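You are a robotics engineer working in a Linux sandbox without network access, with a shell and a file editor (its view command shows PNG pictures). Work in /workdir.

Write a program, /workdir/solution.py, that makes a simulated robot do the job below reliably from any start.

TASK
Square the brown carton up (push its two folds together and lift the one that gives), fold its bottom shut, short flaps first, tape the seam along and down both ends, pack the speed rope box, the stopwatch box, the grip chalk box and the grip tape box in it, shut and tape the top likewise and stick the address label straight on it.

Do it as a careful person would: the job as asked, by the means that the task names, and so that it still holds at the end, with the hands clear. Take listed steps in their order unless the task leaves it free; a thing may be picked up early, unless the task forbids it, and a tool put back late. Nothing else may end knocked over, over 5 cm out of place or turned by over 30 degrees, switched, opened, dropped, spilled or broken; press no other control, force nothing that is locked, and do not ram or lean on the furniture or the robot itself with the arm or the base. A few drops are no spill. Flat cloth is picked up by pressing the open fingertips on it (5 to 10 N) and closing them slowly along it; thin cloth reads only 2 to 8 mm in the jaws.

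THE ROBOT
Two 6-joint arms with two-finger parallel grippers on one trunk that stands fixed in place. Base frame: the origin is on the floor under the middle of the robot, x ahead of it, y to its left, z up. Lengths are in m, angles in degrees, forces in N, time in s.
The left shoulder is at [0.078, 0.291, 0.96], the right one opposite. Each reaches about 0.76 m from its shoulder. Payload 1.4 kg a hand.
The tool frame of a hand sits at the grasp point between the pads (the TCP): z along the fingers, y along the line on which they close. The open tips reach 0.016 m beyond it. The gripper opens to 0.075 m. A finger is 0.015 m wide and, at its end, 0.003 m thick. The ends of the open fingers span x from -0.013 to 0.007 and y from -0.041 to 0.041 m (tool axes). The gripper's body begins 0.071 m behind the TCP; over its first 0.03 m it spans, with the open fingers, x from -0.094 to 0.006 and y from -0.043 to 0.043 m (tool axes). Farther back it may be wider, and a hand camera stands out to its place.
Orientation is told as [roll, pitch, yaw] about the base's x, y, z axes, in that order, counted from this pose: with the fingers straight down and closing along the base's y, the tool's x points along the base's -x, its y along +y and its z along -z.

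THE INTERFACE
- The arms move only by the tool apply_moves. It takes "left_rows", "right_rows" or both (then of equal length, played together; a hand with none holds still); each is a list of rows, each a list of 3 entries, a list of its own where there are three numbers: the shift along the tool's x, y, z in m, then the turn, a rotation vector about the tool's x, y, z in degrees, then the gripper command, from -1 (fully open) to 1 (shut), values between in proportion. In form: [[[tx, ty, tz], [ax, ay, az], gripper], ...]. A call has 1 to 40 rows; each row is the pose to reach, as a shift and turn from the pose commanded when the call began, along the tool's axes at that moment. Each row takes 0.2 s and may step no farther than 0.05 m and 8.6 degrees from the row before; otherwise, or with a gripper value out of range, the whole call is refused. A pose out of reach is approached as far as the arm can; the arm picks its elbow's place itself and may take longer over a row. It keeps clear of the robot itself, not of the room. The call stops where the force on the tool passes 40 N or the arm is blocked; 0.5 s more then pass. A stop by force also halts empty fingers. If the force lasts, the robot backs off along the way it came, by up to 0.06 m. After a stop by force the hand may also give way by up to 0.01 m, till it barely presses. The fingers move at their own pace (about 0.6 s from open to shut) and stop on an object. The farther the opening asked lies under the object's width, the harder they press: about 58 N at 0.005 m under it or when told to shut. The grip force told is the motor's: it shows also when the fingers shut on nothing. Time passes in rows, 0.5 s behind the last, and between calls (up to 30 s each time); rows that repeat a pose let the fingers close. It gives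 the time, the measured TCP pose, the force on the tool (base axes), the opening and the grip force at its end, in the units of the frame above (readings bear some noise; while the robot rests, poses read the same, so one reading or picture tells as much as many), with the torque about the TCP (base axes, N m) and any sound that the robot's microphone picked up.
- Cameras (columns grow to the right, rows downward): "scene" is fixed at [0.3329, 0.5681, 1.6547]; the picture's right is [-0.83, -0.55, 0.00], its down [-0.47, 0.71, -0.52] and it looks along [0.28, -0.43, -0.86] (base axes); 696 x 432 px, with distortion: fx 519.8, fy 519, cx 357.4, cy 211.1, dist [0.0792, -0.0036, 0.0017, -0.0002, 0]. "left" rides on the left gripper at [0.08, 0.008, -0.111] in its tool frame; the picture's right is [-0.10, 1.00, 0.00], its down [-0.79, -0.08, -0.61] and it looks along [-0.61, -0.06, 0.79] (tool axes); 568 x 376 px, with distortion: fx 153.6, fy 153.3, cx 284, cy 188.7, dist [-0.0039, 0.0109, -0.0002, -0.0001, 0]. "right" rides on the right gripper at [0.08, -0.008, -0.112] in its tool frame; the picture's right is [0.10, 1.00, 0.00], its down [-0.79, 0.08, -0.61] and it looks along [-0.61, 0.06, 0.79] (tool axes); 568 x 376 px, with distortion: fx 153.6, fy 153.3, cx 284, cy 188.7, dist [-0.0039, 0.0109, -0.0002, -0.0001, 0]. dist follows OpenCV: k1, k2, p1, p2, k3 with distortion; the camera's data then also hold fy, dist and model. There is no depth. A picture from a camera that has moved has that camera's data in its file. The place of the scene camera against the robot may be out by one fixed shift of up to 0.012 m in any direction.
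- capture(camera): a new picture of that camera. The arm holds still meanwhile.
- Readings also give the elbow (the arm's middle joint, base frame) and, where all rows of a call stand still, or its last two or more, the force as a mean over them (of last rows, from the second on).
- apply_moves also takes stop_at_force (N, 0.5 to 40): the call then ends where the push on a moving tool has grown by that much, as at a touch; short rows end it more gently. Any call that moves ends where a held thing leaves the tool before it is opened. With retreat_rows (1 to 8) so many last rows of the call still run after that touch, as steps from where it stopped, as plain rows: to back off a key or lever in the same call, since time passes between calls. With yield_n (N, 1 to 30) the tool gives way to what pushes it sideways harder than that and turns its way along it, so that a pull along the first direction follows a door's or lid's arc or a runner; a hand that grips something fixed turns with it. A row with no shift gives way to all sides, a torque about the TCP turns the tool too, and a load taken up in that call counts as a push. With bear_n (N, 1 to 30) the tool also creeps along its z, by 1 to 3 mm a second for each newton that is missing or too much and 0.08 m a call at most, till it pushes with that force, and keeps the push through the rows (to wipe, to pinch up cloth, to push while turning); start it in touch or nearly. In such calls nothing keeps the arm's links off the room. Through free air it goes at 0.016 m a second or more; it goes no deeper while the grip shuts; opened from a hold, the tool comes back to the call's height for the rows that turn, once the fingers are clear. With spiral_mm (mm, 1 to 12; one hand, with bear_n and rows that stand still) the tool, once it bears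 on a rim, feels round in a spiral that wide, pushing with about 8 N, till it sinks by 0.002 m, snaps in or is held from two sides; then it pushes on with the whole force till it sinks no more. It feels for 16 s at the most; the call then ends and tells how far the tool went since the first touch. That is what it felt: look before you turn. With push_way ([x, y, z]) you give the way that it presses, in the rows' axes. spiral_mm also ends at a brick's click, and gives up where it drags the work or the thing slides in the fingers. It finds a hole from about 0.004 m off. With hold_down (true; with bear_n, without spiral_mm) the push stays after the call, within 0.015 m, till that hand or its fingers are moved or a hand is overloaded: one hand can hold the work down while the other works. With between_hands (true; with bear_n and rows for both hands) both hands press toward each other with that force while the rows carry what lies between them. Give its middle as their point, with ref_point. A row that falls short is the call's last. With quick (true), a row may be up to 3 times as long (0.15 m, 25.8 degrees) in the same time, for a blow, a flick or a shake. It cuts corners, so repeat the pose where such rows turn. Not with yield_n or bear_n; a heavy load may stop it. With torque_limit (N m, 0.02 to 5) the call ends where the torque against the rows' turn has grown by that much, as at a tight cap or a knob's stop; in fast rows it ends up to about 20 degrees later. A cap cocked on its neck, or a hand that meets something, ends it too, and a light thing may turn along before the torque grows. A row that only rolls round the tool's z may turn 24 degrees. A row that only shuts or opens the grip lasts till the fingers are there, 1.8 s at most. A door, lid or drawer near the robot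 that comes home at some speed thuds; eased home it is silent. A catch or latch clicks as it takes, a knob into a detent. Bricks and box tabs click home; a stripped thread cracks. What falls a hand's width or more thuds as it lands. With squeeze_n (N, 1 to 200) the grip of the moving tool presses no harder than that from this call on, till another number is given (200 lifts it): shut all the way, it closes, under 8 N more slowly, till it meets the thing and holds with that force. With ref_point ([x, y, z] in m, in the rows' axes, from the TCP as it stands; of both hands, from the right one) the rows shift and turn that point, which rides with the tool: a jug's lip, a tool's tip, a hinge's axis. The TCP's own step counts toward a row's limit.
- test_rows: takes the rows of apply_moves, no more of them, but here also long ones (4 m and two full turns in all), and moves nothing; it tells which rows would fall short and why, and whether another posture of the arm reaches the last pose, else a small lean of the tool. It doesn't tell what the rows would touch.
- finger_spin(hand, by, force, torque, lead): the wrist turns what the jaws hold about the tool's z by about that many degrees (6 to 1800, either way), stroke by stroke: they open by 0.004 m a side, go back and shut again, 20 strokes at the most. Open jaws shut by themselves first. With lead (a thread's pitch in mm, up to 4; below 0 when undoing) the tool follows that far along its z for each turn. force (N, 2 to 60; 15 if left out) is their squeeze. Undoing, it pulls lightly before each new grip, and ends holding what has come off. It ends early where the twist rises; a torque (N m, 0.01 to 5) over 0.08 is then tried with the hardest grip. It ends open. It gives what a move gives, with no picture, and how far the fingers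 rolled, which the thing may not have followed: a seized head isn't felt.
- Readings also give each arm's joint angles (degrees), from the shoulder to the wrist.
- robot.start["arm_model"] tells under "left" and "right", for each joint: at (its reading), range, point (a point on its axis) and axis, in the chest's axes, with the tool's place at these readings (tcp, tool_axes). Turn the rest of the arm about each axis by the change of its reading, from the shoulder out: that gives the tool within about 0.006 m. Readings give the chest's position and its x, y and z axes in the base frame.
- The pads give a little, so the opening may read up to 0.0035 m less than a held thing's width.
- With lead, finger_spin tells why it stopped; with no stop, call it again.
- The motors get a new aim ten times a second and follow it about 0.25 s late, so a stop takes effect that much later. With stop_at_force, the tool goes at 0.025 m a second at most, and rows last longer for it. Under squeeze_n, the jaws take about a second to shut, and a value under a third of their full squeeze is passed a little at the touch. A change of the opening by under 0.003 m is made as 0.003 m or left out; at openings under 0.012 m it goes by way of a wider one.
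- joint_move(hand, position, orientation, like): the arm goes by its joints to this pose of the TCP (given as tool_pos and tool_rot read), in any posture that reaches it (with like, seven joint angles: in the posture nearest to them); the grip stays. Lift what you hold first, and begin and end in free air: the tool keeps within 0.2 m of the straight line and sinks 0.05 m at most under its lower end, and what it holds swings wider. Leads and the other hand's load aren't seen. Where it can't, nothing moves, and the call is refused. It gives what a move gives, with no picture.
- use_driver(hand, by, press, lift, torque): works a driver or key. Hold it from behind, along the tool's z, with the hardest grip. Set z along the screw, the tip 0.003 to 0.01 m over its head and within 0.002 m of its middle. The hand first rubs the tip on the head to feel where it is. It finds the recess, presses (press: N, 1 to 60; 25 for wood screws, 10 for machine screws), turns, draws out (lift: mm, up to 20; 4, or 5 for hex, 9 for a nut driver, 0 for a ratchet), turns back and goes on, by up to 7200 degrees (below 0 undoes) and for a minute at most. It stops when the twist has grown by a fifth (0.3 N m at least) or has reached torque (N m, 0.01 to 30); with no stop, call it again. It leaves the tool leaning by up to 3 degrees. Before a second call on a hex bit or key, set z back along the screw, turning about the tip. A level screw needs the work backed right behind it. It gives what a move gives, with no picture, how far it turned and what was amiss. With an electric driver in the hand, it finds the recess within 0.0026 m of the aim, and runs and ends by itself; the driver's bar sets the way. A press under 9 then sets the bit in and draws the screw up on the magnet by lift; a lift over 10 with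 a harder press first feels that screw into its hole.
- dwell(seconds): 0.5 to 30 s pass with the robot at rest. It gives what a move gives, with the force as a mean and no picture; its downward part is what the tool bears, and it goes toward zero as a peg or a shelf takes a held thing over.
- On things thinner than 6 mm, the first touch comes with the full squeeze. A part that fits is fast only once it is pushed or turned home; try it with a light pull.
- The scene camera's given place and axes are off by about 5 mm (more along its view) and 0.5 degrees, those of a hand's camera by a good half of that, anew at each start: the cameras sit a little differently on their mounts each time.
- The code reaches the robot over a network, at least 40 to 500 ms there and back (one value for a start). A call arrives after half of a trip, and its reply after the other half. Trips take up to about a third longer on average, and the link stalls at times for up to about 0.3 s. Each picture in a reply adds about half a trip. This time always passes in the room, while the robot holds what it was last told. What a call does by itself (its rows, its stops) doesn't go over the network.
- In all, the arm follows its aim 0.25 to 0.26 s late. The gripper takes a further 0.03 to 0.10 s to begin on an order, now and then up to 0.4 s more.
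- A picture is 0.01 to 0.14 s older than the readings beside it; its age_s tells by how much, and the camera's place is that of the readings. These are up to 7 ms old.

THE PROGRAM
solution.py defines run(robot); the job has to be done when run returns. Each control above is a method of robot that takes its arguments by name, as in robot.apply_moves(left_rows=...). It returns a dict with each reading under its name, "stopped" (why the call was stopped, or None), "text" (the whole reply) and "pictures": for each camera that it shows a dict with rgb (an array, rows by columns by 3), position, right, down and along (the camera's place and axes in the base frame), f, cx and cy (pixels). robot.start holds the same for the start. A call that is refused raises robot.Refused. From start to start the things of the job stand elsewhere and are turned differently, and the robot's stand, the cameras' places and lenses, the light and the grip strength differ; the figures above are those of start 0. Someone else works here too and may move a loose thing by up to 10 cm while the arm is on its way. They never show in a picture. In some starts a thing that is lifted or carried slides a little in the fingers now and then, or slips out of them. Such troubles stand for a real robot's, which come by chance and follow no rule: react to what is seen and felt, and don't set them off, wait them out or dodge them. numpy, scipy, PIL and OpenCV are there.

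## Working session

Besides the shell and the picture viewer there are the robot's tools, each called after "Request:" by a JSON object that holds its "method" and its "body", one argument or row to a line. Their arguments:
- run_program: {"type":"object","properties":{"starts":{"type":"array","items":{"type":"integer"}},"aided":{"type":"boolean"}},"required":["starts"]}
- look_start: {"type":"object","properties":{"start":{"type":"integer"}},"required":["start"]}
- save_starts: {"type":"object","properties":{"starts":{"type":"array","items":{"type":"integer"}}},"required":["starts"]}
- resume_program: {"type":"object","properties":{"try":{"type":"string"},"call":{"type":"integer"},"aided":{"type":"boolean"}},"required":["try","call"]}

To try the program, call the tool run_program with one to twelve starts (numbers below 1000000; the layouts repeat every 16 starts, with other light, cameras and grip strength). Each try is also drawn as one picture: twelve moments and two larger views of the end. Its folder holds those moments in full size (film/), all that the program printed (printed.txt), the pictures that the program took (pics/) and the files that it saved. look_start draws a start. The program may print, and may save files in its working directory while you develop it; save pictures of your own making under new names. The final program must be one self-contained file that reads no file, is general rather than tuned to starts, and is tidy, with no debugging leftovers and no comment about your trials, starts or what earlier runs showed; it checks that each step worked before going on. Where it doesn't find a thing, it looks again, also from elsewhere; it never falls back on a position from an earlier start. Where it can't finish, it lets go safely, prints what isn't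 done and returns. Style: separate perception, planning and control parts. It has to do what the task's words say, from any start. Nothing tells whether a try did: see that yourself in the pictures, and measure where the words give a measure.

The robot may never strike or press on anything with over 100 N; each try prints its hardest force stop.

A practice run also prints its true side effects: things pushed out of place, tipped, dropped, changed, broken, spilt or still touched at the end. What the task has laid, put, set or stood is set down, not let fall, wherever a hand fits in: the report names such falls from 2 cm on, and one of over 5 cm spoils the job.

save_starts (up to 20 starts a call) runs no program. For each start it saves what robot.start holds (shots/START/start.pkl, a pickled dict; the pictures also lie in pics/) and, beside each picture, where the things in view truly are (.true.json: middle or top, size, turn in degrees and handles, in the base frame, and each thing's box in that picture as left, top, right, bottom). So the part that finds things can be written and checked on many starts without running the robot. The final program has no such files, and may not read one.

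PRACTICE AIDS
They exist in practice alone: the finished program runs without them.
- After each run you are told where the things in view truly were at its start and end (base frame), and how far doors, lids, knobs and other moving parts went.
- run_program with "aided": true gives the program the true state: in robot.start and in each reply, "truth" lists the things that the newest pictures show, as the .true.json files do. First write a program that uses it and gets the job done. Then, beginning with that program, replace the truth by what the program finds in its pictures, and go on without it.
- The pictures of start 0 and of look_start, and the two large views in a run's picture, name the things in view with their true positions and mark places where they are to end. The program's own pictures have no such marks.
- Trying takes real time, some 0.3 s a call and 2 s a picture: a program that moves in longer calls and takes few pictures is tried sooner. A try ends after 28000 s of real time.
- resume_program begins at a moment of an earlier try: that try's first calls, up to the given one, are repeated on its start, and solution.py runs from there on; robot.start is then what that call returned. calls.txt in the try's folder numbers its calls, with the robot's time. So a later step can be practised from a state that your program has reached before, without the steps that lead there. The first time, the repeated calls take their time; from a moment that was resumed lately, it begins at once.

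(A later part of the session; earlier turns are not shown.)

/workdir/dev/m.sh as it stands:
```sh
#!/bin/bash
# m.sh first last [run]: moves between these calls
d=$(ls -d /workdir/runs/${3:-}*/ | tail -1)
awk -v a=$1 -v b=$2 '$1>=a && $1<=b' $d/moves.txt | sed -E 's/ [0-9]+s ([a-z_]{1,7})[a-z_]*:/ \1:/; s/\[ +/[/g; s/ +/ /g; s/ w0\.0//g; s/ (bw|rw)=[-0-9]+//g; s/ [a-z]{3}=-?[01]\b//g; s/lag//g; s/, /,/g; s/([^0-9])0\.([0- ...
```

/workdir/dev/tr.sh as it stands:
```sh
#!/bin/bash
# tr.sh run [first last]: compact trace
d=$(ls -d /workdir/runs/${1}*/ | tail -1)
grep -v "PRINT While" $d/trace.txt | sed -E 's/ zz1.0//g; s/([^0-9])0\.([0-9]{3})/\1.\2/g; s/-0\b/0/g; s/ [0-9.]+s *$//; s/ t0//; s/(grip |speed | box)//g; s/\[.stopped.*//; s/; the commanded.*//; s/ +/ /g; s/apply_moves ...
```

```bash
cd /workdir/dev; ./tr.sh 106_start25 560 900 | head -70
```

```text
 ~561 carton 2v (.417,-.168,.772) y1 sh90 up[-1 -68 -1 -68] sup0.58 ERR 0,-1,0 y0.4 sh0 up[-1 0 0 0]
 561 1457s take_box stopwatch
 561 1457s hand_over stopwatch
 561 1457s shift_box stopwatch 8
 ~564 stopwatch 1v (.416,-.001,.736) y-2 sup0.74 ERR 0,-2,0 y-1.3
 564 FAILED in take_box: the stopwatch has been moved
 564 1470s recover
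 ~574 carton 2v (.416,-.168,.772) y1 sh90 up[0 -68 -1 -69] sup0.57 ERR 0,-1,0 y0.5 sh0 up[0 0 -1 -1]
 574 1491s take_box stopwatch
 574 1491s hand_over stopwatch
 574 1491s shift_box stopwatch 8
 574 1491s ferry stopwatch (.380,.067,.736) y0
 574 1491s drag_box stopwatch (.380,.067,.736) y0
 ~576 stopwatch 1v (.416,.001,.736) y-1 sup0.75 ERR 0,0,0 y0.8
 ~580 stopwatch 1v (.381,.053,.736) y-1 sup0.77 ERR 3,0,0 y0.3
 ~583 stopwatch 1v (.380,.051,.736) y-2 sup0.74 ERR 1,-2,0 y0.1
 587 1532s put_in
 ~591 carton 2v (.416,-.167,.772) y0 sh90 up[-1 -70 0 -67] sup0.41 ERR 0,-1,0 y0.3 sh0 up[-1 -1 1 1]
 ~591 cargo stopwatch moved [-4. 0. -1.] [0. 0. 0.] sup0.64 ERR(tool) [-1. 3. 2.] tilt 0 mine 0
 ~605 carton 2v (.417,-.167,.772) y0 sh90 up[-1 -69 -1 -67] sup0.45 ERR 0,0,0 y0.1 sh0 up[-1 -1 -1 1]
 ~605 judge_inside 
 rope (-.011,.049,-.025) y0 ERR 1,-2,0 y0.4 (-.011,.051,-.025) y0
 chalk (.066,-.025,-.025) y-91 ERR 1,-4,0 y1.5 (.065,-.022,-.025) y-92
 tape (-.071,-.029,-.026) y-84 ERR 2,0,0 y0.1 (-.073,-.029,-.026) y-84
 stopwatch (-.005,-.033,-.029) y-89 ERR 2,-1,1 y0.1 TILT 4 (-.007,-.032,-.030) y-89
605 1576s fold_top
 605 1576s tow (.502,-.080,.772) y-28 sh90 up[-1 -69 -1 -67]
 ~619 carton 2v (.492,-.085,.772) y-29 sh91 up[-1 -70 0 -68] sup0.54 ERR 0,-1,0 y0.2 sh0 up[-1 -1 0 0]
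 619 1630s press_top_short_flaps
 ~637 carton 2v (.486,-.084,.772) y-32 sh90 up[72 -69 67 -66] sup0.45 ERR -1,-1,0 y0.5 sh-1 up[2 0 -1 3]
 637 1667s crease_spread_flap
 637 1667s turn_long_flap 1
 647 1706s take_over_flap
 ~656 carton 2v (.484,-.087,.772) y-32 sh90 up[85 29 84 -70] sup0.46 ERR 0,-1,0 y0.0 sh0 up[1 -1 -1 -2]
656 1731s tape_seam
 656 1731s lay_gun_ready
 657 1736s hold_flaps_shut
 657 1736s bring_flaps_together
 657 1736s turn_long_flap 3
 658 FAILED in turn_long_flap: the left hand cannot reach [.324, -.187, .854]
 658 FAILED in bring_flaps_together: the left hand cannot reach [.324, -.187, .854]
 658 FAILED in hold_flaps_shut: the left hand cannot reach [.324, -.187, .854]
 658 1743s recover
 !! 663 ['left hand out of reach, approached as far as the arm can: row 1 (row 1: the arm would meet the other arm; short by .034 m and 2.0 degrees)']
 !! REFUSED 665 joint_move it found no way there; nothing moved
 ~669 carton 2v (.567,.022,.772) y-66 sh90 up[84 29 84 -54] sup0.45 ERR 15,11,0 y0.0 t9 sh0 up[0 -1 -1 0]
 669 1760s slide_by_the_sides (.502,-.065,.772) y-38 sh90 up[84 29 84 -54]
 669 FAILED in slide_by_the_sides: the left hand cannot reach [.681, .083, .831]
 669 1760s recover
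 ~678 carton 2v (.565,.021,.772) y-66 sh90 up[84 29 85 -53] sup0.47 ERR -1,1,0 y0.4 t1 sh0 up[0 -1 0 0]
 678 1780s slide_by_the_sides (.502,-.065,.772) y-38 sh90 up[84 29 84 -54]
 678 FAILED in slide_by_the_sides: the left hand cannot reach [0.68, .082, .831]
 678 1780s recover
 ~687 carton 2v (.566,.020,.772) y-66 sh91 up[84 28 85 -53] sup0.46 ERR 0,0,0 y0.2 t1 sh0 up[0 -1 0 0]
 687 1799s slide_by_the_sides (.502,-.065,.772) y-38 sh90 up[84 29 84 -54]
 687 FAILED in slide_by_the_sides: the left hand cannot reach [0.68, 0.08, .831]
 687 1799s recover
 ~696 carton 2v (.566,.021,.772) y-66 sh90 up[84 29 85 -53] sup0.50 ERR -1,0,0 y0.4 t1 sh0 up[1 -1 0 1]
 696 1819s slide_by_the_sides (.502,-.065,.772) y-38 sh90 up[84 29 84 -54]
 696 FAILED in slide_by_the_sides: the left hand cannot reach [0.68, .081, .831]
 696 1819s recover
 ~704 carton 2v (.566,.019,.772) y-66 sh90 up[86 29 85 -53] sup0.46 ERR 0,-1,0 y0.3 t1 sh0 up[2 -1 0 0]
 704 1836s slide_by_the_sides (.502,-.065,.772) y-38 sh90 up[84 29 84 -54]
 704 FAILED in slide_by_the_sides: the left hand cannot reach [0.68, 0.08, .831]
 704 1836s recover
 ~714 carton 2v (.565,.021,.772) y-66 sh90 up[84 30 86 -53] sup0.48 ERR -2,1,0 y0.4 t1 sh0 up[1 0 1 1]
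 714 1858s recover
 ~723 carton 2v (.565,.019,.772) y-66 sh91 up[86 29 86 -53] sup0.46 ERR -1,-1,0 y0.4 t1 sh0 up[2 -1 1 1]
 723 1875s slide_by_the_sides (.502,-.065,.772) y-38 sh91 up[86 29 86 -53]
 723 FAILED in slide_by_the_sides: the left hand cannot reach [0.68, 0.08, .831]
```

```bash
cd /workdir/dev; ./tr.sh 106_start29 0 900 | grep -v "~" | head -120
```

```text
0 0s survey
 carton (.417,-.046,.729) y-76 zz0.0 sh3 up[0 0 0 0] ERR 1,-1,0 y0.3 t1 sh0 up[0 0 0 0]
 mat (.380,-.032,.721) y-2 
 tape gun (.450,-.407,.749) y17 ERR 0,0,0 y0.8
 label feeder (.654,-.208,.756) y-9 ERR 2,-2,0 y0.3
 rope (.366,.378,.738) y76 ERR 0,0,0 y0.3
 chalk (.458,.300,.738) y71 ERR 0,0,0 y0.2
 tape (.520,.216,.737) y-180 ERR 0,0,0 y0.3
 stopwatch (.280,.232,.734) y125 ERR 0,0,0 y0.5
 placard (.650,.180,.720) y4 no truth
36 52s square_up
 36 52s make_room (.417,-.046,.729) y-86 zz0.0 sh3 up[0 0 0 0]
 36 52s shift_box tape 5
 36 52s ferry tape (.520,.371,.739) y0
 49 111s drag_flat (.417,-.031,.729) y-106 zz0.0 sh3 up[0 0 0 0]
 62 139s break_open
 62 139s take_by_the_folds
 !! 73 apply_moves stopped in row 9 (right hand): the force on the tool passed its limit at 40 N (the readings are from after the stop)
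 75 FAILED in break_open: stopped in row 9 (right hand): the force on the tool passed its limit at 40 N (the readings are from after the stop)
 75 165s recover
 82 175s drag_flat (.417,-.031,.729) y-106 zz0.0 sh3 up[0 0 0 0]
 92 197s break_open
 92 197s take_by_the_folds
 114 250s overbend_folds
 114 250s take_by_the_folds
 133 304s stand_on_its_head
146 345s fold_bottom
 146 345s crease_short_flap left
 164 382s let_tube_relax right
 169 389s crease_short_flap left
 194 442s crease_short_flap right
 225 522s tow (.487,-.065,.846) y-33 sh87 up[72 -5 75 0]
 234 546s crease_long_flap 1
 234 546s turn_long_flap 1 68
 250 592s crease_long_flap 3
 250 592s turn_long_flap 3 68
 264 633s press_long_flaps
279 675s tape_seam
 279 675s lay_gun_ready
 279 675s shift_gun (.450,-.407,.749) y58 lay the tape gun ready
 279 675s take_gun
 287 693s put_gun (.450,-.407,.749) y58
 296 714s hold_flaps_shut
 296 714s press_flaps_together
 304 731s take_gun
 312 754s run_gun_along
 !! 318 ['heard: rip']
 !! 319 ['heard: rip']
 !! 320 ['heard: rip, rip']
 !! 323 ['heard: rip, rip, rip, rip']
 !! 324 ['heard: rip']
 !! 326 ['heard: rip']
 !! 327 ['heard: snap']
 330 823s put_gun (.451,-.403,.749) y58
344 861s turn_over
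 344 861s slide_by_the_sides (.450,-.070,.846) y0 sh88 up[90 90 90 90]
 353 884s tumble_once
 362 908s tumble_once
 371 934s spread_long_flaps
388 969s pack
 388 969s tow (.420,-.132,.772) y8 sh92 up[-1 -67 1 -69]
 402 1011s take_box rope
 402 1011s hand_over rope
 402 1011s shift_box rope 8
 402 1011s ferry rope (.365,.106,.740) y0
 422 1063s put_in
 rope (-.011,.008,-.025) y-1 ERR 1,-1,0 y0.7 (-.012,.009,-.025) y0
 442 1112s shove_rope
 rope (-.011,.050,-.025) y0 ERR 1,-1,0 y0.2 (-.012,.051,-.025) y0
 457 1158s take_box chalk
 457 1158s hand_over chalk
 457 1158s shift_box chalk 8
 457 1158s ferry chalk (.380,.107,.740) y0
 478 1211s put_in
 rope (-.012,.051,-.025) y0 ERR 0,0,0 y0.0 (-.012,.051,-.025) y0
 chalk (.037,-.023,-.025) y-89 ERR 0,0,0 y1.0 (.037,-.023,-.025) y-90
 496 1252s take_box tape
 496 1252s hand_over tape
 496 1252s shift_box tape 8
 496 1252s ferry tape (.380,.107,.739) y0
 518 1307s put_in
 rope (-.011,.050,-.025) y0 ERR 1,-1,0 y0.1 (-.013,.051,-.025) y0
 chalk (.037,-.023,-.025) y-89 ERR 0,-1,0 y0.2 (.037,-.022,-.025) y-89
 tape (-.034,-.029,-.026) y-89 ERR 2,2,0 y0.1 (-.035,-.030,-.026) y-89
 536 1349s part_boxes
 rope (-.012,.050,-.025) y0 ERR 0,-1,0 y0.4 (-.012,.051,-.025) y0
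 chalk (.070,-.024,-.025) y-92 ERR 1,0,0 y0.7 (.070,-.024,-.025) y-92
 tape (-.067,-.028,-.026) y-85 ERR 0,0,0 y0.2 (-.066,-.028,-.026) y-85
 552 1394s take_box stopwatch
 552 1394s hand_over stopwatch
 552 1394s shift_box stopwatch 8
 552 1394s ferry stopwatch (.380,.105,.736) y0
 572 1444s put_in
 rope (-.011,.050,-.025) y0 ERR 0,-1,0 y0.5 (-.012,.051,-.025) y-1
 chalk (.070,-.024,-.025) y-93 ERR 0,-1,0 y0.3 (.070,-.023,-.025) y-93
 tape (-.066,-.035,-.026) y-86 ERR 0,-7,0 y0.6 (-.066,-.028,-.026) y-86
 stopwatch (.002,-.032,-.029) y-90 ERR 0,-1,0 y0.1 (.001,-.032,-.029) y-90
589 1484s fold_top
 589 1484s tow (.517,-.020,.772) y-33 sh91 up[-1 -69 -2 -65]
 603 1537s press_top_short_flaps
 627 1594s press_top_short_flaps
 642 1626s crease_spread_flap
 642 1626s turn_long_flap 1
 652 1664s take_over_flap
 654 FAILED in take_over_flap: the left hand cannot reach [0.39, .115, .847]
 654 FAILED in crease_spread_flap: the left hand cannot reach [0.39, .115, .847]
 654 1670s recover
 662 1684s crease_spread_flap
 662 1684s turn_long_flap 1
 671 1719s take_over_flap
679 1737s tape_seam
 679 1737s lay_gun_ready
 680 1742s hold_flaps_shut
 680 1742s bring_flaps_together
 680 1742s turn_long_flap 3
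 681 FAILED in turn_long_flap: the left hand cannot reach [.293, 0.09, .859]
 681 FAILED in bring_flaps_together: the left hand cannot reach [.293, 0.09, .859]
 681 FAILED in hold_flaps_shut: the left hand cannot reach [.293, 0.09, .859]
 681 1746s recover
 690 1765s lay_gun_ready
```

```bash
cd /workdir/dev; ./tr.sh 106_start29 589 700 | head -40; ./m.sh 603 682 106_start29 | head -60
```

```text
 ~589 carton 2v (.422,-.132,.772) y9 sh91 up[-1 -69 -2 -65] sup0.46 ERR 2,0,0 y0.0 sh0 up[-1 -1 -1 2]
 ~589 judge_inside 
 rope (-.011,.050,-.025) y0 ERR 0,-1,0 y0.5 (-.012,.051,-.025) y-1
 chalk (.070,-.024,-.025) y-93 ERR 0,-1,0 y0.3 (.070,-.023,-.025) y-93
 tape (-.066,-.035,-.026) y-86 ERR 0,-7,0 y0.6 (-.066,-.028,-.026) y-86
 stopwatch (.002,-.032,-.029) y-90 ERR 0,-1,0 y0.1 (.001,-.032,-.029) y-90
589 1484s fold_top
 589 1484s tow (.517,-.020,.772) y-33 sh91 up[-1 -69 -2 -65]
 ~603 carton 2v (.508,-.022,.772) y-34 sh92 up[0 -68 0 -69] sup0.56 ERR -1,-1,0 y0.0 sh0 up[0 -1 0 -1]
 603 1537s press_top_short_flaps
 ~622 carton 2v NOT FOUND 2.6s true (.465,.017,.772) y-43 sh92 up[1 -68 52 -67]
 ~627 carton 2v (.465,.018,.772) y-43 sh92 up[22 -69 52 -69] sup0.53 ERR 0,0,0 y0.2 sh0 up[21 -2 0 -2]
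 627 1594s press_top_short_flaps
 ~642 carton 2v (.468,.014,.772) y-39 sh92 up[66 -66 71 -65] sup0.54 ERR 1,-1,0 y0.2 sh0 up[0 1 -1 3]
 642 1626s crease_spread_flap
 642 1626s turn_long_flap 1
 652 1664s take_over_flap
 654 FAILED in take_over_flap: the left hand cannot reach [0.39, .115, .847]
 654 FAILED in crease_spread_flap: the left hand cannot reach [0.39, .115, .847]
 654 1670s recover
 ~662 carton 2v (.459,.008,.772) y-33 sh92 up[67 8 83 -67] sup0.49 ERR 1,-3,0 y0.2 t1 sh0 up[0 -2 -1 1]
 662 1684s crease_spread_flap
 662 1684s turn_long_flap 1
 671 1719s take_over_flap
 ~679 carton 2v (.456,.001,.772) y-35 sh92 up[83 31 90 -67] sup0.43 ERR 2,-4,0 y0.5 sh0 up[2 1 3 0]
679 1737s tape_seam
 679 1737s lay_gun_ready
 680 1742s hold_flaps_shut
 680 1742s bring_flaps_together
 680 1742s turn_long_flap 3
 681 FAILED in turn_long_flap: the left hand cannot reach [.293, 0.09, .859]
 681 FAILED in bring_flaps_together: the left hand cannot reach [.293, 0.09, .859]
 681 FAILED in hold_flaps_shut: the left hand cannot reach [.293, 0.09, .859]
 681 1746s recover
 ~690 carton 2v (.453,.003,.772) y-35 sh91 up[84 30 87 -68] sup0.54 ERR -1,-1,0 y0.3 sh0 up[2 -1 0 0]
 690 1765s lay_gun_ready
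 691 1771s hold_flaps_shut
 691 1771s bring_flaps_together
 691 1771s turn_long_flap 3
 692 FAILED in turn_long_flap: the left hand cannot reach [.291, 0.09, .858]
604 press_t:411 l [2 1 -5] F[3 -2 -3] | [.476,-.072,.772] y148 t90 btf=-68 ftf=-68 lw=88
605 press_t:411 r [5 7 18] F[1 1 -1] | [.476,-.072,.772] y148 t90 btf=-68 ftf=-68 lw=88
606 press_t:412 l [-2 1 0] F[-2 1 1] r [0 1 14] F[-1 0 2] | [.476,-.072,.772] y148 t90 btf=-68 ftf=-68 lw=88
607 swing:355 l [9 -10 12] F[3 -2 0] r [1 10 16] F[-2 3 -2] | [.464,-.066,.772] y143 t90 btf=-68 ftf=-68 ltf=8 lw=88 rtf=11
608 swing:355 l [-2 -3 1] F[3 -2 -1] r [-3 14 15] F[-3 3 0] | [.464,-.066,.772] y143 t90 btf=-68 ftf=-68 ltf=9 lw=88 rtf=22
609 swing:355 l [0 -5 3] F[3 -2 -2] r [-1 15 15] F[-3 4 -2] | [.457,-.061,.772] y141 t90 btf=-68 ftf=-68 ltf=11 lw=88 rtf=39
610 swing:355 l [2 -4 3] F[3 -2 -3] r [-10 21 18] F[-5 3 -1] | [.457,-.061,.772] y141 t90 btf=-68 ftf=-68 ltf=10 lw=88 rtf=53
611 swing:355 l [8 -10 11] F[3 -2 -3] r [-5 18 13] F[-4 3 -2] | [.446,-.052,.772] y140 t90 btf=-68 ftf=-68 ltf=9 lw=88 rtf=74
612 swing:355 l [10 -10 15] F[2 -2 -3] r [-16 20 1] F[-2 4 -6] | [.446,-.052,.772] y140 t90 btf=-68 ftf=-68 ltf=11 lw=88 rtf=91
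613 swing:355 l [7 -7 9] F[1 -1 -2] r [3 9 18] F[-1 3 -6] | [.421,-.031,.772] y138 t90 ftf=-68 ltf=7 lw=88 rtf=82
614 swing:355 l [0 -2 2] F[-1 1 -1] r [5 14 -11] F[2 2 -6] | [.421,-.031,.772] y138 t90 ftf=-68 ltf=6 lw=88 rtf=85
615 swing:355 l [-1 -1 0] F[-1 1 -1] r [0 18 -13] F[2 2 -8] | [.421,-.031,.772] y138 t90 ftf=-68 ltf=4 lw=88 rtf=88
616 swing:355 l [-2 0 0] F[-2 1 -1] r [-4 22 -15] F[3 2 -10] | [.421,-.031,.772] y138 t90 ltf=2 lw=88 rtf=90
617 swing:355 l [-2 0 1] F[-2 1 -1] r [-8 23 -16] F[3 2 -11] | [.421,-.031,.772] y138 t90 lw=88 rtf=92
618 swing:355 l [-3 1 -1] F[-2 1 -2] r [-15 27 -18] F[3 2 -13] | [.421,-.031,.772] y138 t90 ltf=-4 lw=88 rtf=92
619 press_t:414 l [-1 2 0] F[-1 0 1] r [-2 3 5] F[0 1 -1] | [.42,-.027,.772] y139 t90 btf=-68 ftf=-67 ltf=3 lw=88 rtf=52
620 press_t:415 l [4 0 5] F[0 0 0] r [-8 -2 -12] F[1 1 -5] | [.42,-.027,.772] y139 t90 btf=-68 ftf=-67 lw=88 rtf=52
623 look_at:341 r [1 2 -2] F[0 0 -1] | [.42,-.027,.772] y139 t90 btf=-68 ftf=-67 lw=88 rtf=52
624 look_at:341 l [2 -8 3] F[1 -1 -1] | [.42,-.027,.772] y139 t90 btf=-68 lw=88 rtf=52
626 look_at:341 r [1 -4 2] F[-1 -1 1] | [.42,-.027,.772] y139 t90 btf=-68 ftf=-67 lw=88 rtf=52
628 press_t:411 l [1 3 0] F[-1 1 1] | [.42,-.027,.772] y139 t90 btf=-68 ftf=-67 lw=88 rtf=52
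629 press_t:411 r [0 3 8] F[0 1 -1] | [.42,-.027,.772] y139 t90 btf=-68 ftf=-67 lw=88 rtf=52
630 press_t:412 l [-1 2 -1] F[-1 1 1] r [-12 3 -22] F[0 2 -4] | [.428,-.032,.775] y142 t91 btf=-68 ftf=-67 ltf=2 lw=88 rtf=52
631 swing:355 l [-3 3 -2] F[0 0 0] r [17 -14 -7] F[1 0 -3] | [.427,-.032,.772] y142 t90 btf=-68 ftf=-67 ltf=48 lw=88 rtf=52
632 swing:355 l [6 -4 8] F[2 -1 -2] r [14 -10 -5] F[1 0 -3] | [.427,-.032,.772] y142 t90 btf=-68 ftf=-67 ltf=61 lw=88 rtf=52
633 swing:355 l [6 -3 5] F[2 -1 -2] r [9 -6 -3] F[1 0 -3] | [.427,-.032,.772] y142 t90 btf=-68 ftf=-67 ltf=71 lw=88 rtf=69
634 swing:355 l [5 -3 3] F[2 -2 -3] r [7 -4 0] F[1 0 -3] | [.427,-.032,.772] y142 t90 ftf=-67 ltf=83 lw=88 rtf=88
635 swing:355 l [-1 3 -5] F[0 0 -3] r [7 -4 0] F[1 -1 -3] | [.427,-.032,.772] y142 t90 ftf=-67 ltf=95 lw=88 rtf=94
636 swing:355 l [-1 2 -2] F[-1 1 -3] r [5 -2 1] F[1 -1 -2] | [.427,-.032,.772] y142 t90 ftf=-67 ltf=104 lw=88 rtf=107
637 swing:355 l [0 1 0] F[-2 2 -2] r [4 -2 3] F[1 -1 -2] | [.427,-.032,.772] y142 t90 ltf=114 lw=88 rtf=122
638 swing:355 l [-2 2 0] F[-3 2 -1] r [4 -2 4] F[1 -2 0] | [.427,-.032,.772] y142 t90 ltf=121 lw=88 rtf=131
639 press_t:414 l [2 -2 2] F[1 -1 -1] r [2 -1 5] F[0 -1 1] | [.427,-.032,.772] y142 t90 btf=-68 ftf=-67 ltf=78 lw=88 rtf=72
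640 press_t:415 l [3 -4 6] F[0 0 1] r [2 0 5] F[0 0 0] | [.427,-.032,.772] y142 t90 btf=-68 ftf=-67 ltf=66 lw=88 rtf=72
643 turn_lo:428 l [-3 -4 0] F[0 -1 -1] w49.7 | [.427,-.032,.772] y142 t90 btf=-68 ftf=-67 ltf=66 lw=88 rtf=72
644 turn_lo:428 l [-1 0 0] F[0 0 0] w49.7 | [.427,-.032,.772] y142 t90 btf=-68 ftf=-67 ltf=66 lw=88 rtf=72
645 turn_lo:428 l [0 1 1] F[0 0 -1] w2.9 | [.427,-.032,.772] y142 t90 btf=-66 ftf=-67 ltf=66 lw=88 rtf=72
646 turn_lo:430 l [1 1 1] F[-1 1 1] w2.9 | [.426,-.035,.772] y143 t90 ftf=-67 ltf=66 lw=88 rtf=72
647 turn_lo:433 r [2 -2 2] F[-1 -1 3] w74.8 | [.426,-.034,.772] y143 t90 ftf=-67 ltf=66 lw=88 rtf=72
648 turn_lo:434 r [5 0 3] F[0 0 -1] w74.7 | [.426,-.034,.772] y143 t90 ftf=-67 ltf=93 lw=88 rtf=94
649 turn_lo:436 l [1 1 0] F[1 0 -4] w2.9 | [.426,-.034,.772] y143 t90 btf=20 ftf=-67 ltf=96 lw=88 rtf=97
650 turn_lo:436 l [0 1 -1] F[0 0 -4] w2.9 | [.426,-.034,.772] y143 t90 btf=40 ftf=-67 ltf=96 lw=88 rtf=98
651 turn_lo:436 l [0 1 -1] F[0 0 -4] w2.9 | [.426,-.034,.772] y143 t90 btf=60 ftf=-67 ltf=96 lw=88 rtf=98
652 turn_lo:438 r [4 1 4] F[0 0 1] w74.8 | [.426,-.034,.772] y143 t90 btf=60 ftf=-67 ltf=87 rtf=89
653 take_ov:456 r [0 1 6] F[-2 -2 -1] | [.426,-.034,.772] y143 t90 btf=61 ftf=-67 ltf=87 lw=88 rtf=89
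654 take_ov:457 l [1 1 1] F[1 0 -1] w12.0 | [.426,-.034,.772] y143 t90 btf=65 ftf=-67 ltf=87 lw=88 rtf=89
655 fold_to:530 r [-3 -5 -1] F[0 -1 0] | [.426,-.034,.772] y143 t90 btf=53 ftf=-67 ltf=86 lw=88 rtf=88
656 fold_to:530 r [1 2 2] F[0 0 0] | [.426,-.034,.772] y143 t90 btf=53 ftf=-67 ltf=86 rtf=88
657 fold_to:530 l [-1 -1 -5] F[2 -1 -2] w12.0 | [.426,-.034,.772] y143 t90 btf=53 ftf=-67 ltf=86 rtf=88
658 fold_to:530 l [-1 -1 -5] F[2 -1 -2] w24.1 | [.426,-.034,.772] y143 t90 btf=48 ftf=-67 ltf=85 rtf=88
659 fold_to:530 l [1 0 5] F[-1 0 1] w24.0 | [.424,-.043,.772] y149 t90 btf=10 ftf=-67 ltf=66 lw=88 rtf=83
661 fold_to:530 r [-3 2 3] F[0 0 1] | [.424,-.043,.772] y149 t90 btf=10 ftf=-67 ltf=66 lw=88 rtf=83
663 turn_lo:428 l [4 -3 6] F[4 -2 -2] w50.0 | [.424,-.043,.772] y149 t90 btf=10 ftf=-67 ltf=66 lw=88 rtf=83
664 turn_lo:428 l [0 0 0] F[1 -1 -1] w50.0 | [.424,-.043,.772] y149 t90 btf=10 ftf=-67 ltf=66 lw=88 rtf=83
665 turn_lo:428 l [-2 -1 -2] F[0 0 0] w2.9 | [.425,-.044,.772] y149 t90 btf=9 ftf=-67 ltf=66 lw=88 rtf=82
666 turn_lo:433 r [0 -1 2] F[0 0 1] w75.0 | [.425,-.044,.772] y149 t90 btf=9 ftf=-67 ltf=66 lw=88 rtf=82
667 turn_lo:434 r [3 1 3] F[0 0 -2] w74.9 | [.425,-.044,.772] y149 t90 btf=9 ftf=-67 ltf=93 lw=88 rtf=94
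668 turn_lo:436 l [-1 2 -2] F[0 1 -4] w2.9 | [.425,-.044,.772] y149 t90 btf=21 ftf=-67 ltf=94 lw=88 rtf=95
669 turn_lo:436 l [-1 2 -2] F[0 1 -4] w2.9 | [.425,-.044,.772] y149 t90 btf=41 ftf=-67 ltf=95 lw=88 rtf=95
670 turn_lo:436 l [0 3 -2] F[-1 1 -4] w2.9 | [.425,-.044,.772] y149 t90 btf=60 ftf=-67 ltf=95 lw=88 rtf=96
671 turn_lo:438 r [3 1 8] F[0 -1 3] w75.0 | [.425,-.044,.772] y149 t90 btf=60 ftf=-67 ltf=87 rtf=89
```

```bash
cd /workdir/dev; ./m.sh 656 668 106_start25; grep -n "cannot reach" ../runs/106_start29/trace.txt | head -8; sed -n 95,255p src/00_geometry.py
```

```text
657 act:644 r [6 -1 7] F[0 0 3] | [.447,-.154,.772] y148 t90 btf=30 ftf=-68 ltf=84 lw=90 rtf=85
658 turn_lo:428 l [3 2 5] F[1 0 1] w49.8 | [.447,-.154,.772] y148 t90 btf=30 ftf=-68 ltf=84 rtf=85
659 tape_se:653 r [6 -1 6] F[0 0 2] | [.447,-.154,.772] y148 t90 btf=30 ftf=-68 ltf=84 rtf=85
660 tape_se:653 r [-3 1 1] F[-1 0 1] | [.447,-.154,.772] y148 t90 btf=30 ftf=-68 ltf=84 rtf=85
661 tape_se:653 l [3 2 5] F[1 0 0] w49.8 | [.447,-.154,.772] y148 t90 btf=30 ftf=-68 ltf=84 rtf=85
662 tape_se:653 l [3 3 5] F[0 1 -1] w61.9 | [.447,-.154,.772] y148 t90 btf=30 ftf=-68 ltf=84 rtf=85
663 tape_se:653 l [-27 3 60] F[-17 15 -11] w61.9 | [.447,-.154,.772] y148 t90 btf=30 ftf=-68 ltf=84 rtf=85
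666 tape_se:653 l [2 -1 3] F[0 0 0] w61.9 | [.5,-.015,.772] y114 t91 btf=30 ftf=-54 ltf=84 rtf=85
668 tape_se:653 r [1 2 4] F[0 -1 3] | [.5,-.015,.772] y114 t91 btf=30 ftf=-54 ltf=84 lw=90 rtf=85
176:   654 FAILED in take_over_flap: the left hand cannot reach [0.39, 0.115, 0.847]
177:  654 FAILED in crease_spread_flap: the left hand cannot reach [0.39, 0.115, 0.847]
178:   PRINT While trying to fold a long flap: the left hand cannot reach [0.39, 0.115, 0.847]
190:    681 FAILED in turn_long_flap: the left hand cannot reach [0.293, -0.09, 0.859]
191:   681 FAILED in bring_flaps_together: the left hand cannot reach [0.293, -0.09, 0.859]
192:  681 FAILED in hold_flaps_shut: the left hand cannot reach [0.293, -0.09, 0.859]
193:   PRINT While trying to tape the seam: the left hand cannot reach [0.293, -0.09, 0.859]
200:    692 FAILED in turn_long_flap: the left hand cannot reach [0.291, -0.09, 0.858]
        self.p, self.R = np.array(p, float), np.array(R, float)

    def __matmul__(self, other):
        return Pose(self.p + self.R @ other.p, self.R @ other.R)

    def __add__(self, shift):
        return Pose(self.p + shift, self.R)

    def __sub__(self, shift):
        return Pose(self.p - shift, self.R)

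    def inverse(self):
        return Pose(-self.R.T @ self.p, self.R.T)

    def at(self, *point):
        """Local points (one as three numbers, or an array of them) in the outer frame."""
        return self.p + np.asarray(point[0] if len(point) == 1 else point, float) @ self.R.T

    def local(self, points):
        return (np.asarray(points, float) - self.p) @ self.R

    def blend(self, other, t):
        return Pose(self.p + t * (other.p - self.p), self.R @ rotation(t * rotvec(self.R.T @ other.R)))

    def gap(self, other):
        """Distance and angle to another pose."""
        return np.linalg.norm(other.p - self.p), np.linalg.norm(rotvec(self.R.T @ other.R))

    @property
    def yaw(self):
        return atand(self.R[1, 0], self.R[0, 0])


class Arm:
    """Kinematics of one arm, with its calibration. Joint vectors are in degrees: true angles, or readings of them."""

    LOW = vec(-148, -88, 17, -88, 2, -118)
    HIGH = vec(173, 118, 175, 88, 178, 118)
    UPPER, FORE, WRIST = 0.264, vec(-0.06, 0, 0.245), 0.074
    TOOL = vec(0.044, 0, 0.1663)
    FLEX = vec(0.035, 0.035, 0.04, 0.55, 0.7, 0.5)  # degrees for each N m that the motors do not notice

    def __init__(self, name):
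        self.name = name
        self.side = SIDE[name]
        self.base = self.nominal_base = Pose((0.06, -0.3 * self.side, 0.96))
        self.offsets = np.zeros(6)
        self.mount = self.nominal_mount = None

    def chain(self, angles, base=None):
        """Shoulder, elbow and the two wrist points, and the tool's pose."""
        s, base = self.side, base or self.base
        R = base.R @ rz(s * angles[0])
        shoulder = base.p + 0.02 * R[:, 0]
        R = R @ ry(angles[1])
        elbow = shoulder + self.UPPER * R[:, 2]
        R = R @ ry(angles[2])
        wrist = elbow + R @ self.FORE
        R = R @ ry(angles[3])
        cuff = wrist + self.WRIST * R[:, 2]
        R = R @ rx(s * (angles[4] - 90)) @ rz(s * angles[5])
        return np.array([shoulder, elbow, wrist, cuff]), Pose(cuff + R @ self.TOOL, R)

    def tool(self, angles):
        return self.chain(angles)[1]

    def nominal(self, readings):
        """The pose that the robot tells at these readings."""
        return self.chain(readings, self.nominal_base)[1]

    def solve(self, pose):
        """The angles of the elbow-up posture at this pose, or None if it is too far."""
        s = self.side
        w = self.base.local(pose.p - pose.R @ self.TOOL)
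        turn = atand(w[1], w[0])
        M = rz(-turn) @ self.base.R.T @ pose.R
        swing, pitch = atand(-M[1, 2], math.hypot(M[0, 2], M[2, 2])), atand(M[0, 2], M[2, 2])
        N = (ry(pitch) @ rx(swing)).T @ M
        r = math.hypot(w[0], w[1]) - 0.02 - self.WRIST * sind(pitch)
        z = w[2] - self.WRIST * cosd(pitch)
        fore = math.hypot(*self.FORE)
        c = (r * r + z * z - self.UPPER ** 2 - fore ** 2) / (2 * self.UPPER * fore)
        if abs(c) > 1:
            return None
        bend = math.degrees(math.acos(c))
        lift = atand(r, z) - atand(fore * sind(bend), self.UPPER + fore * cosd(bend))
        elbow = bend - atand(self.FORE[0], self.FORE[2])
        return vec(s * turn, lift, elbow, wrap(pitch - lift - elbow), 90 + s * swing, s * atand(N[1, 0], N[0, 0]))

    def jacobian(self, angles):
        """Motion of the tool (linear, angular) for a radian of each joint."""
        (shoulder, elbow, wrist, cuff), tool = self.chain(angles)
        pitch = self.base.R @ rz(self.side * angles[0])[:, 1]
        swing = np.cross(pitch, unit(cuff - wrist))
        points = np.array([self.base.p, shoulder, elbow, wrist, cuff, cuff])
        turns = np.array([self.side * Z, pitch, pitch, pitch, self.side * swing, self.side * tool.R[:, 2]])
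        return np.hstack([np.cross(turns, tool.p - points), turns]).T

    def weight(self, angles):
        """The torques with which the motors bear the arm itself."""
        joints, tool = self.chain(angles)
        points = np.vstack([(joints[1:] + joints[:-1]) / 2, joints[3], tool.at(-0.035, 0, -0.1)])
        wrenches = vec(11.8, 8.8, 4.4, 3.4, 7.4)[:, None] * np.hstack([np.tile(Z, (5, 1)), np.cross(points - tool.p, Z)])
        return np.r_[0, np.triu(self.jacobian(angles).T[1:] @ wrenches.T).sum(1)]

    def margin(self, angles):
        """Degrees left to the nearest joint limit, or the like to the trunk; negative if out of reach."""
        if angles is None:
            return -99.0
        readings = angles - self.offsets
        joints, tool = self.chain(readings, self.nominal_base)
        points = np.vstack([joints[2:], tool.at([(0.08, 0, -0.125), (-0.06, 0.03, -0.09), (-0.06, -0.03, -0.09)])])
        points[:, 1] = abs(points[:, 1])
        trunk = np.linalg.norm(np.maximum(points - (0.103, 0.267, 0.83), 0), axis=1) - (0.11, 0.101, 0.085, 0.115, 0.115)
        return min((readings - self.LOW).min(), (self.HIGH - readings).min(), 300 * trunk.min())

    def reaches(self, pose):
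        return self.margin(self.solve(pose))

    def eased(self, pose, margin=3.0):
        """The pose, leaning about the fingertips toward the shoulder as little as it takes to be within reach."""
        across, tips = unit(np.cross(pose.p - self.base.p, Z)), pose.at(TIP)
        for lean in range(0, 41, 2):
            R = rotation(lean * across) @ pose.R
            if self.reaches(Pose(tips - R @ TIP, R)) >= margin:
                return Pose(tips - R @ TIP, R)
        return pose


class Camera:
    """The pose and the lens with which a picture was taken."""

    def __init__(self, picture):
        u, _, v = np.linalg.svd(np.column_stack([picture["right"], picture["down"], picture["along"]]))
        self.pose = Pose(picture["position"], u @ v)
        self.K = np.array([[picture["f"], 0, picture["cx"]], [0, picture.get("fy", picture["f"]), picture["cy"]], [0, 0, 1]])
        self.dist = np.array(picture.get("dist", [0] * 5), float)

    def project(self, points):
        """Pixels of these points; those far off the camera's axis come out far off the picture."""
        c = self.pose.local(points)
        ahead = c[..., 2] > 0.35 * np.linalg.norm(c, axis=-1)
        x, y = np.moveaxis(c[..., :2] / np.where(ahead, c[..., 2], 1.0)[..., None], -1, 0)
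        k1, k2, p1, p2, k3 = self.dist
        r = x * x + y * y
        gain = 1 + r * (k1 + r * (k2 + r * k3))
        u = x * gain + 2 * p1 * x * y + p2 * (r + 2 * x * x)
        v = y * gain + p1 * (r + 2 * y * y) + 2 * p2 * x * y
        pixels = np.stack([u * self.K[0, 0] + self.K[0, 2], v * self.K[1, 1] + self.K[1, 2]], -1)
        return np.where(ahead[..., None], pixels, -1e4)

    def bearings(self, pixels):
        """Unit rays of these pixels in the camera's own frame."""
        points = np.asarray(pixels, float).reshape(-1, 1, 2)
        n = cv2.undistortPointsIter(points, self.K, self.dist, None, None, (3, 40, 1e-7)).reshape(-1, 2)
        rays = np.column_stack([n, np.ones(len(n))])
        return rays / np.linalg.norm(rays, axis=1, keepdims=True)

    def on_level(self, pixels, z):
        rays = self.bearings(pixels) @ self.pose.R.T
        return self.pose.p + rays * ((z - self.pose.p[2]) / rays[:, 2])[:, None]
```

```bash
cd /workdir/dev; ./tr.sh 106_start28 0 12 | head -12;  ./tr.sh 106_start28 375 520 | head -90
```

```text
0 0s survey
 carton (.407,-.185,.729) y-87 zz0.0 sh3 up[0 0 0 0] ERR 1,0,0 y0.0 t1 sh0 up[0 0 0 0]
 mat (.430,-.229,.721) y-2 
 tape gun (.444,-.574,.749) y23 ERR -1,0,0 y0.8
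 label feeder (.704,-.450,.756) y7 ERR 2,0,0 y0.3
 rope (.407,.180,.738) y-16 ERR 0,0,0 y0.5
 chalk (.516,.067,.738) y162 ERR 0,0,0 y0.5
 tape (.601,-.262,.737) y43 ERR 1,0,-1 y0.7 TILT 2
 stopwatch (.330,.063,.734) y12 ERR 0,-1,0 y0.0
 placard (.700,.025,.720) y-8 no truth
 377 934s put_gun (.445,-.455,.749) y46
 ~386 tape gun 1v (.444,-.453,.749) y47 sup0.68 ERR 3,-2,-2 y0.9
 ~390 carton 2v (.502,-.099,.846) y-11 sh90 up[90 89 90 89] sup0.61 ERR 1,0,0 y0.2 sh0 up[0 -1 0 -1]
 ~390 judge_tape False
 390 971s slide_by_the_sides (.487,-.110,.846) y-33 sh90 up[90 89 90 89]
 ~399 carton 2v (.490,-.107,.846) y-33 sh90 up[90 90 89 90] sup0.59 ERR 3,2,0 y0.0 sh0 up[0 0 -1 0]
 399 994s lay_gun_ready
 400 998s hold_flaps_shut
 400 998s press_flaps_together
 ~408 carton 3v (.489,-.110,.846) y-34 sh90 up[90 90 90 89] sup0.51 ERR 2,-1,0 y0.7 sh0 up[0 -1 0 -1]
 408 1015s take_gun
 ~410 tape gun 1v (.444,-.454,.749) y47 sup0.71 ERR 3,-2,-2 y0.6
 415 1034s run_gun_along
 ~419 cargo tape gun moved [ 3. 0. -1.] [ 0. 0. 0.] sup0.36 ERR(tool) [3. 3. 6.] tilt 91 mine 91
 !! 421 ['heard: rip']
 !! 422 ['heard: rip']
 !! 423 ['heard: rip, rip, rip']
 !! 425 ['heard: rip']
 !! 426 ['heard: rip, rip, rip']
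 !! 427 ['heard: rip']
 !! 428 ['heard: rip']
 !! 429 ['heard: rip']
 !! 431 ['heard: snap']
 434 1104s put_gun (.444,-.454,.749) y47
 ~443 tape gun 1v (.444,-.453,.749) y48 sup0.70 ERR 3,-2,-2 y0.1
 ~447 carton 2v (.488,-.109,.846) y-33 sh90 up[90 91 90 92] sup0.56 ERR 0,0,0 y0.3 sh0 up[0 0 0 1]
 ~447 judge_tape True
447 1141s turn_over
 447 1141s slide_by_the_sides (.390,-.160,.846) y0 sh90 up[90 90 90 90]
 ~456 carton 2v (.392,-.162,.846) y0 sh89 up[90 90 90 90] sup0.63 ERR 2,-1,0 y0.0 sh0 up[0 0 0 0]
 456 1168s tumble_once
 ~465 carton 2v (.458,-.056,.827) y-82 zz0.0 sh91 up[90 90 90 90] sup0.57 ERR 0,0,1 y0.0 t1 sh1 up[nan 0 0 0]
 465 1193s tumble_once
 ~474 carton 2v (.443,-.057,.772) y-179 zz-1.0 sh91 up[90 90 90 90] sup0.59 ERR 0,-1,0 y1.6 sh1 up[nan 0 0 0]
 474 1220s spread_long_flaps
 ~491 carton 2v (.442,-.056,.772) y0 sh91 up[-1 -68 1 -72] sup0.70 ERR -1,1,0 y0.2 sh0 up[-2 0 0 -4]
491 1254s pack
 491 1254s tow (.420,-.260,.772) y0 sh91 up[-1 -68 1 -72]
 ~505 carton 2v (.417,-.256,.772) y1 sh90 up[0 -68 -1 -67] sup0.66 ERR 1,2,0 y0.1 sh0 up[0 -1 -1 1]
 505 1300s take_box rope
 505 1300s hand_over rope
 505 1300s shift_box rope 8
 505 1300s ferry rope (.395,-.021,.740) y0
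 ~507 rope 1v (.411,.199,.738) y-3 sup0.59 ERR 0,0,0 y0.7
 507 FAILED in ferry: the rope has been moved
 507 1306s recover
 ~519 carton 2v (.417,-.256,.772) y1 sh90 up[0 -68 -1 -66] sup0.64 ERR 1,2,0 y0.2 sh0 up[-1 -1 0 2]
 519 1332s ferry rope (.395,-.021,.740) y0
```

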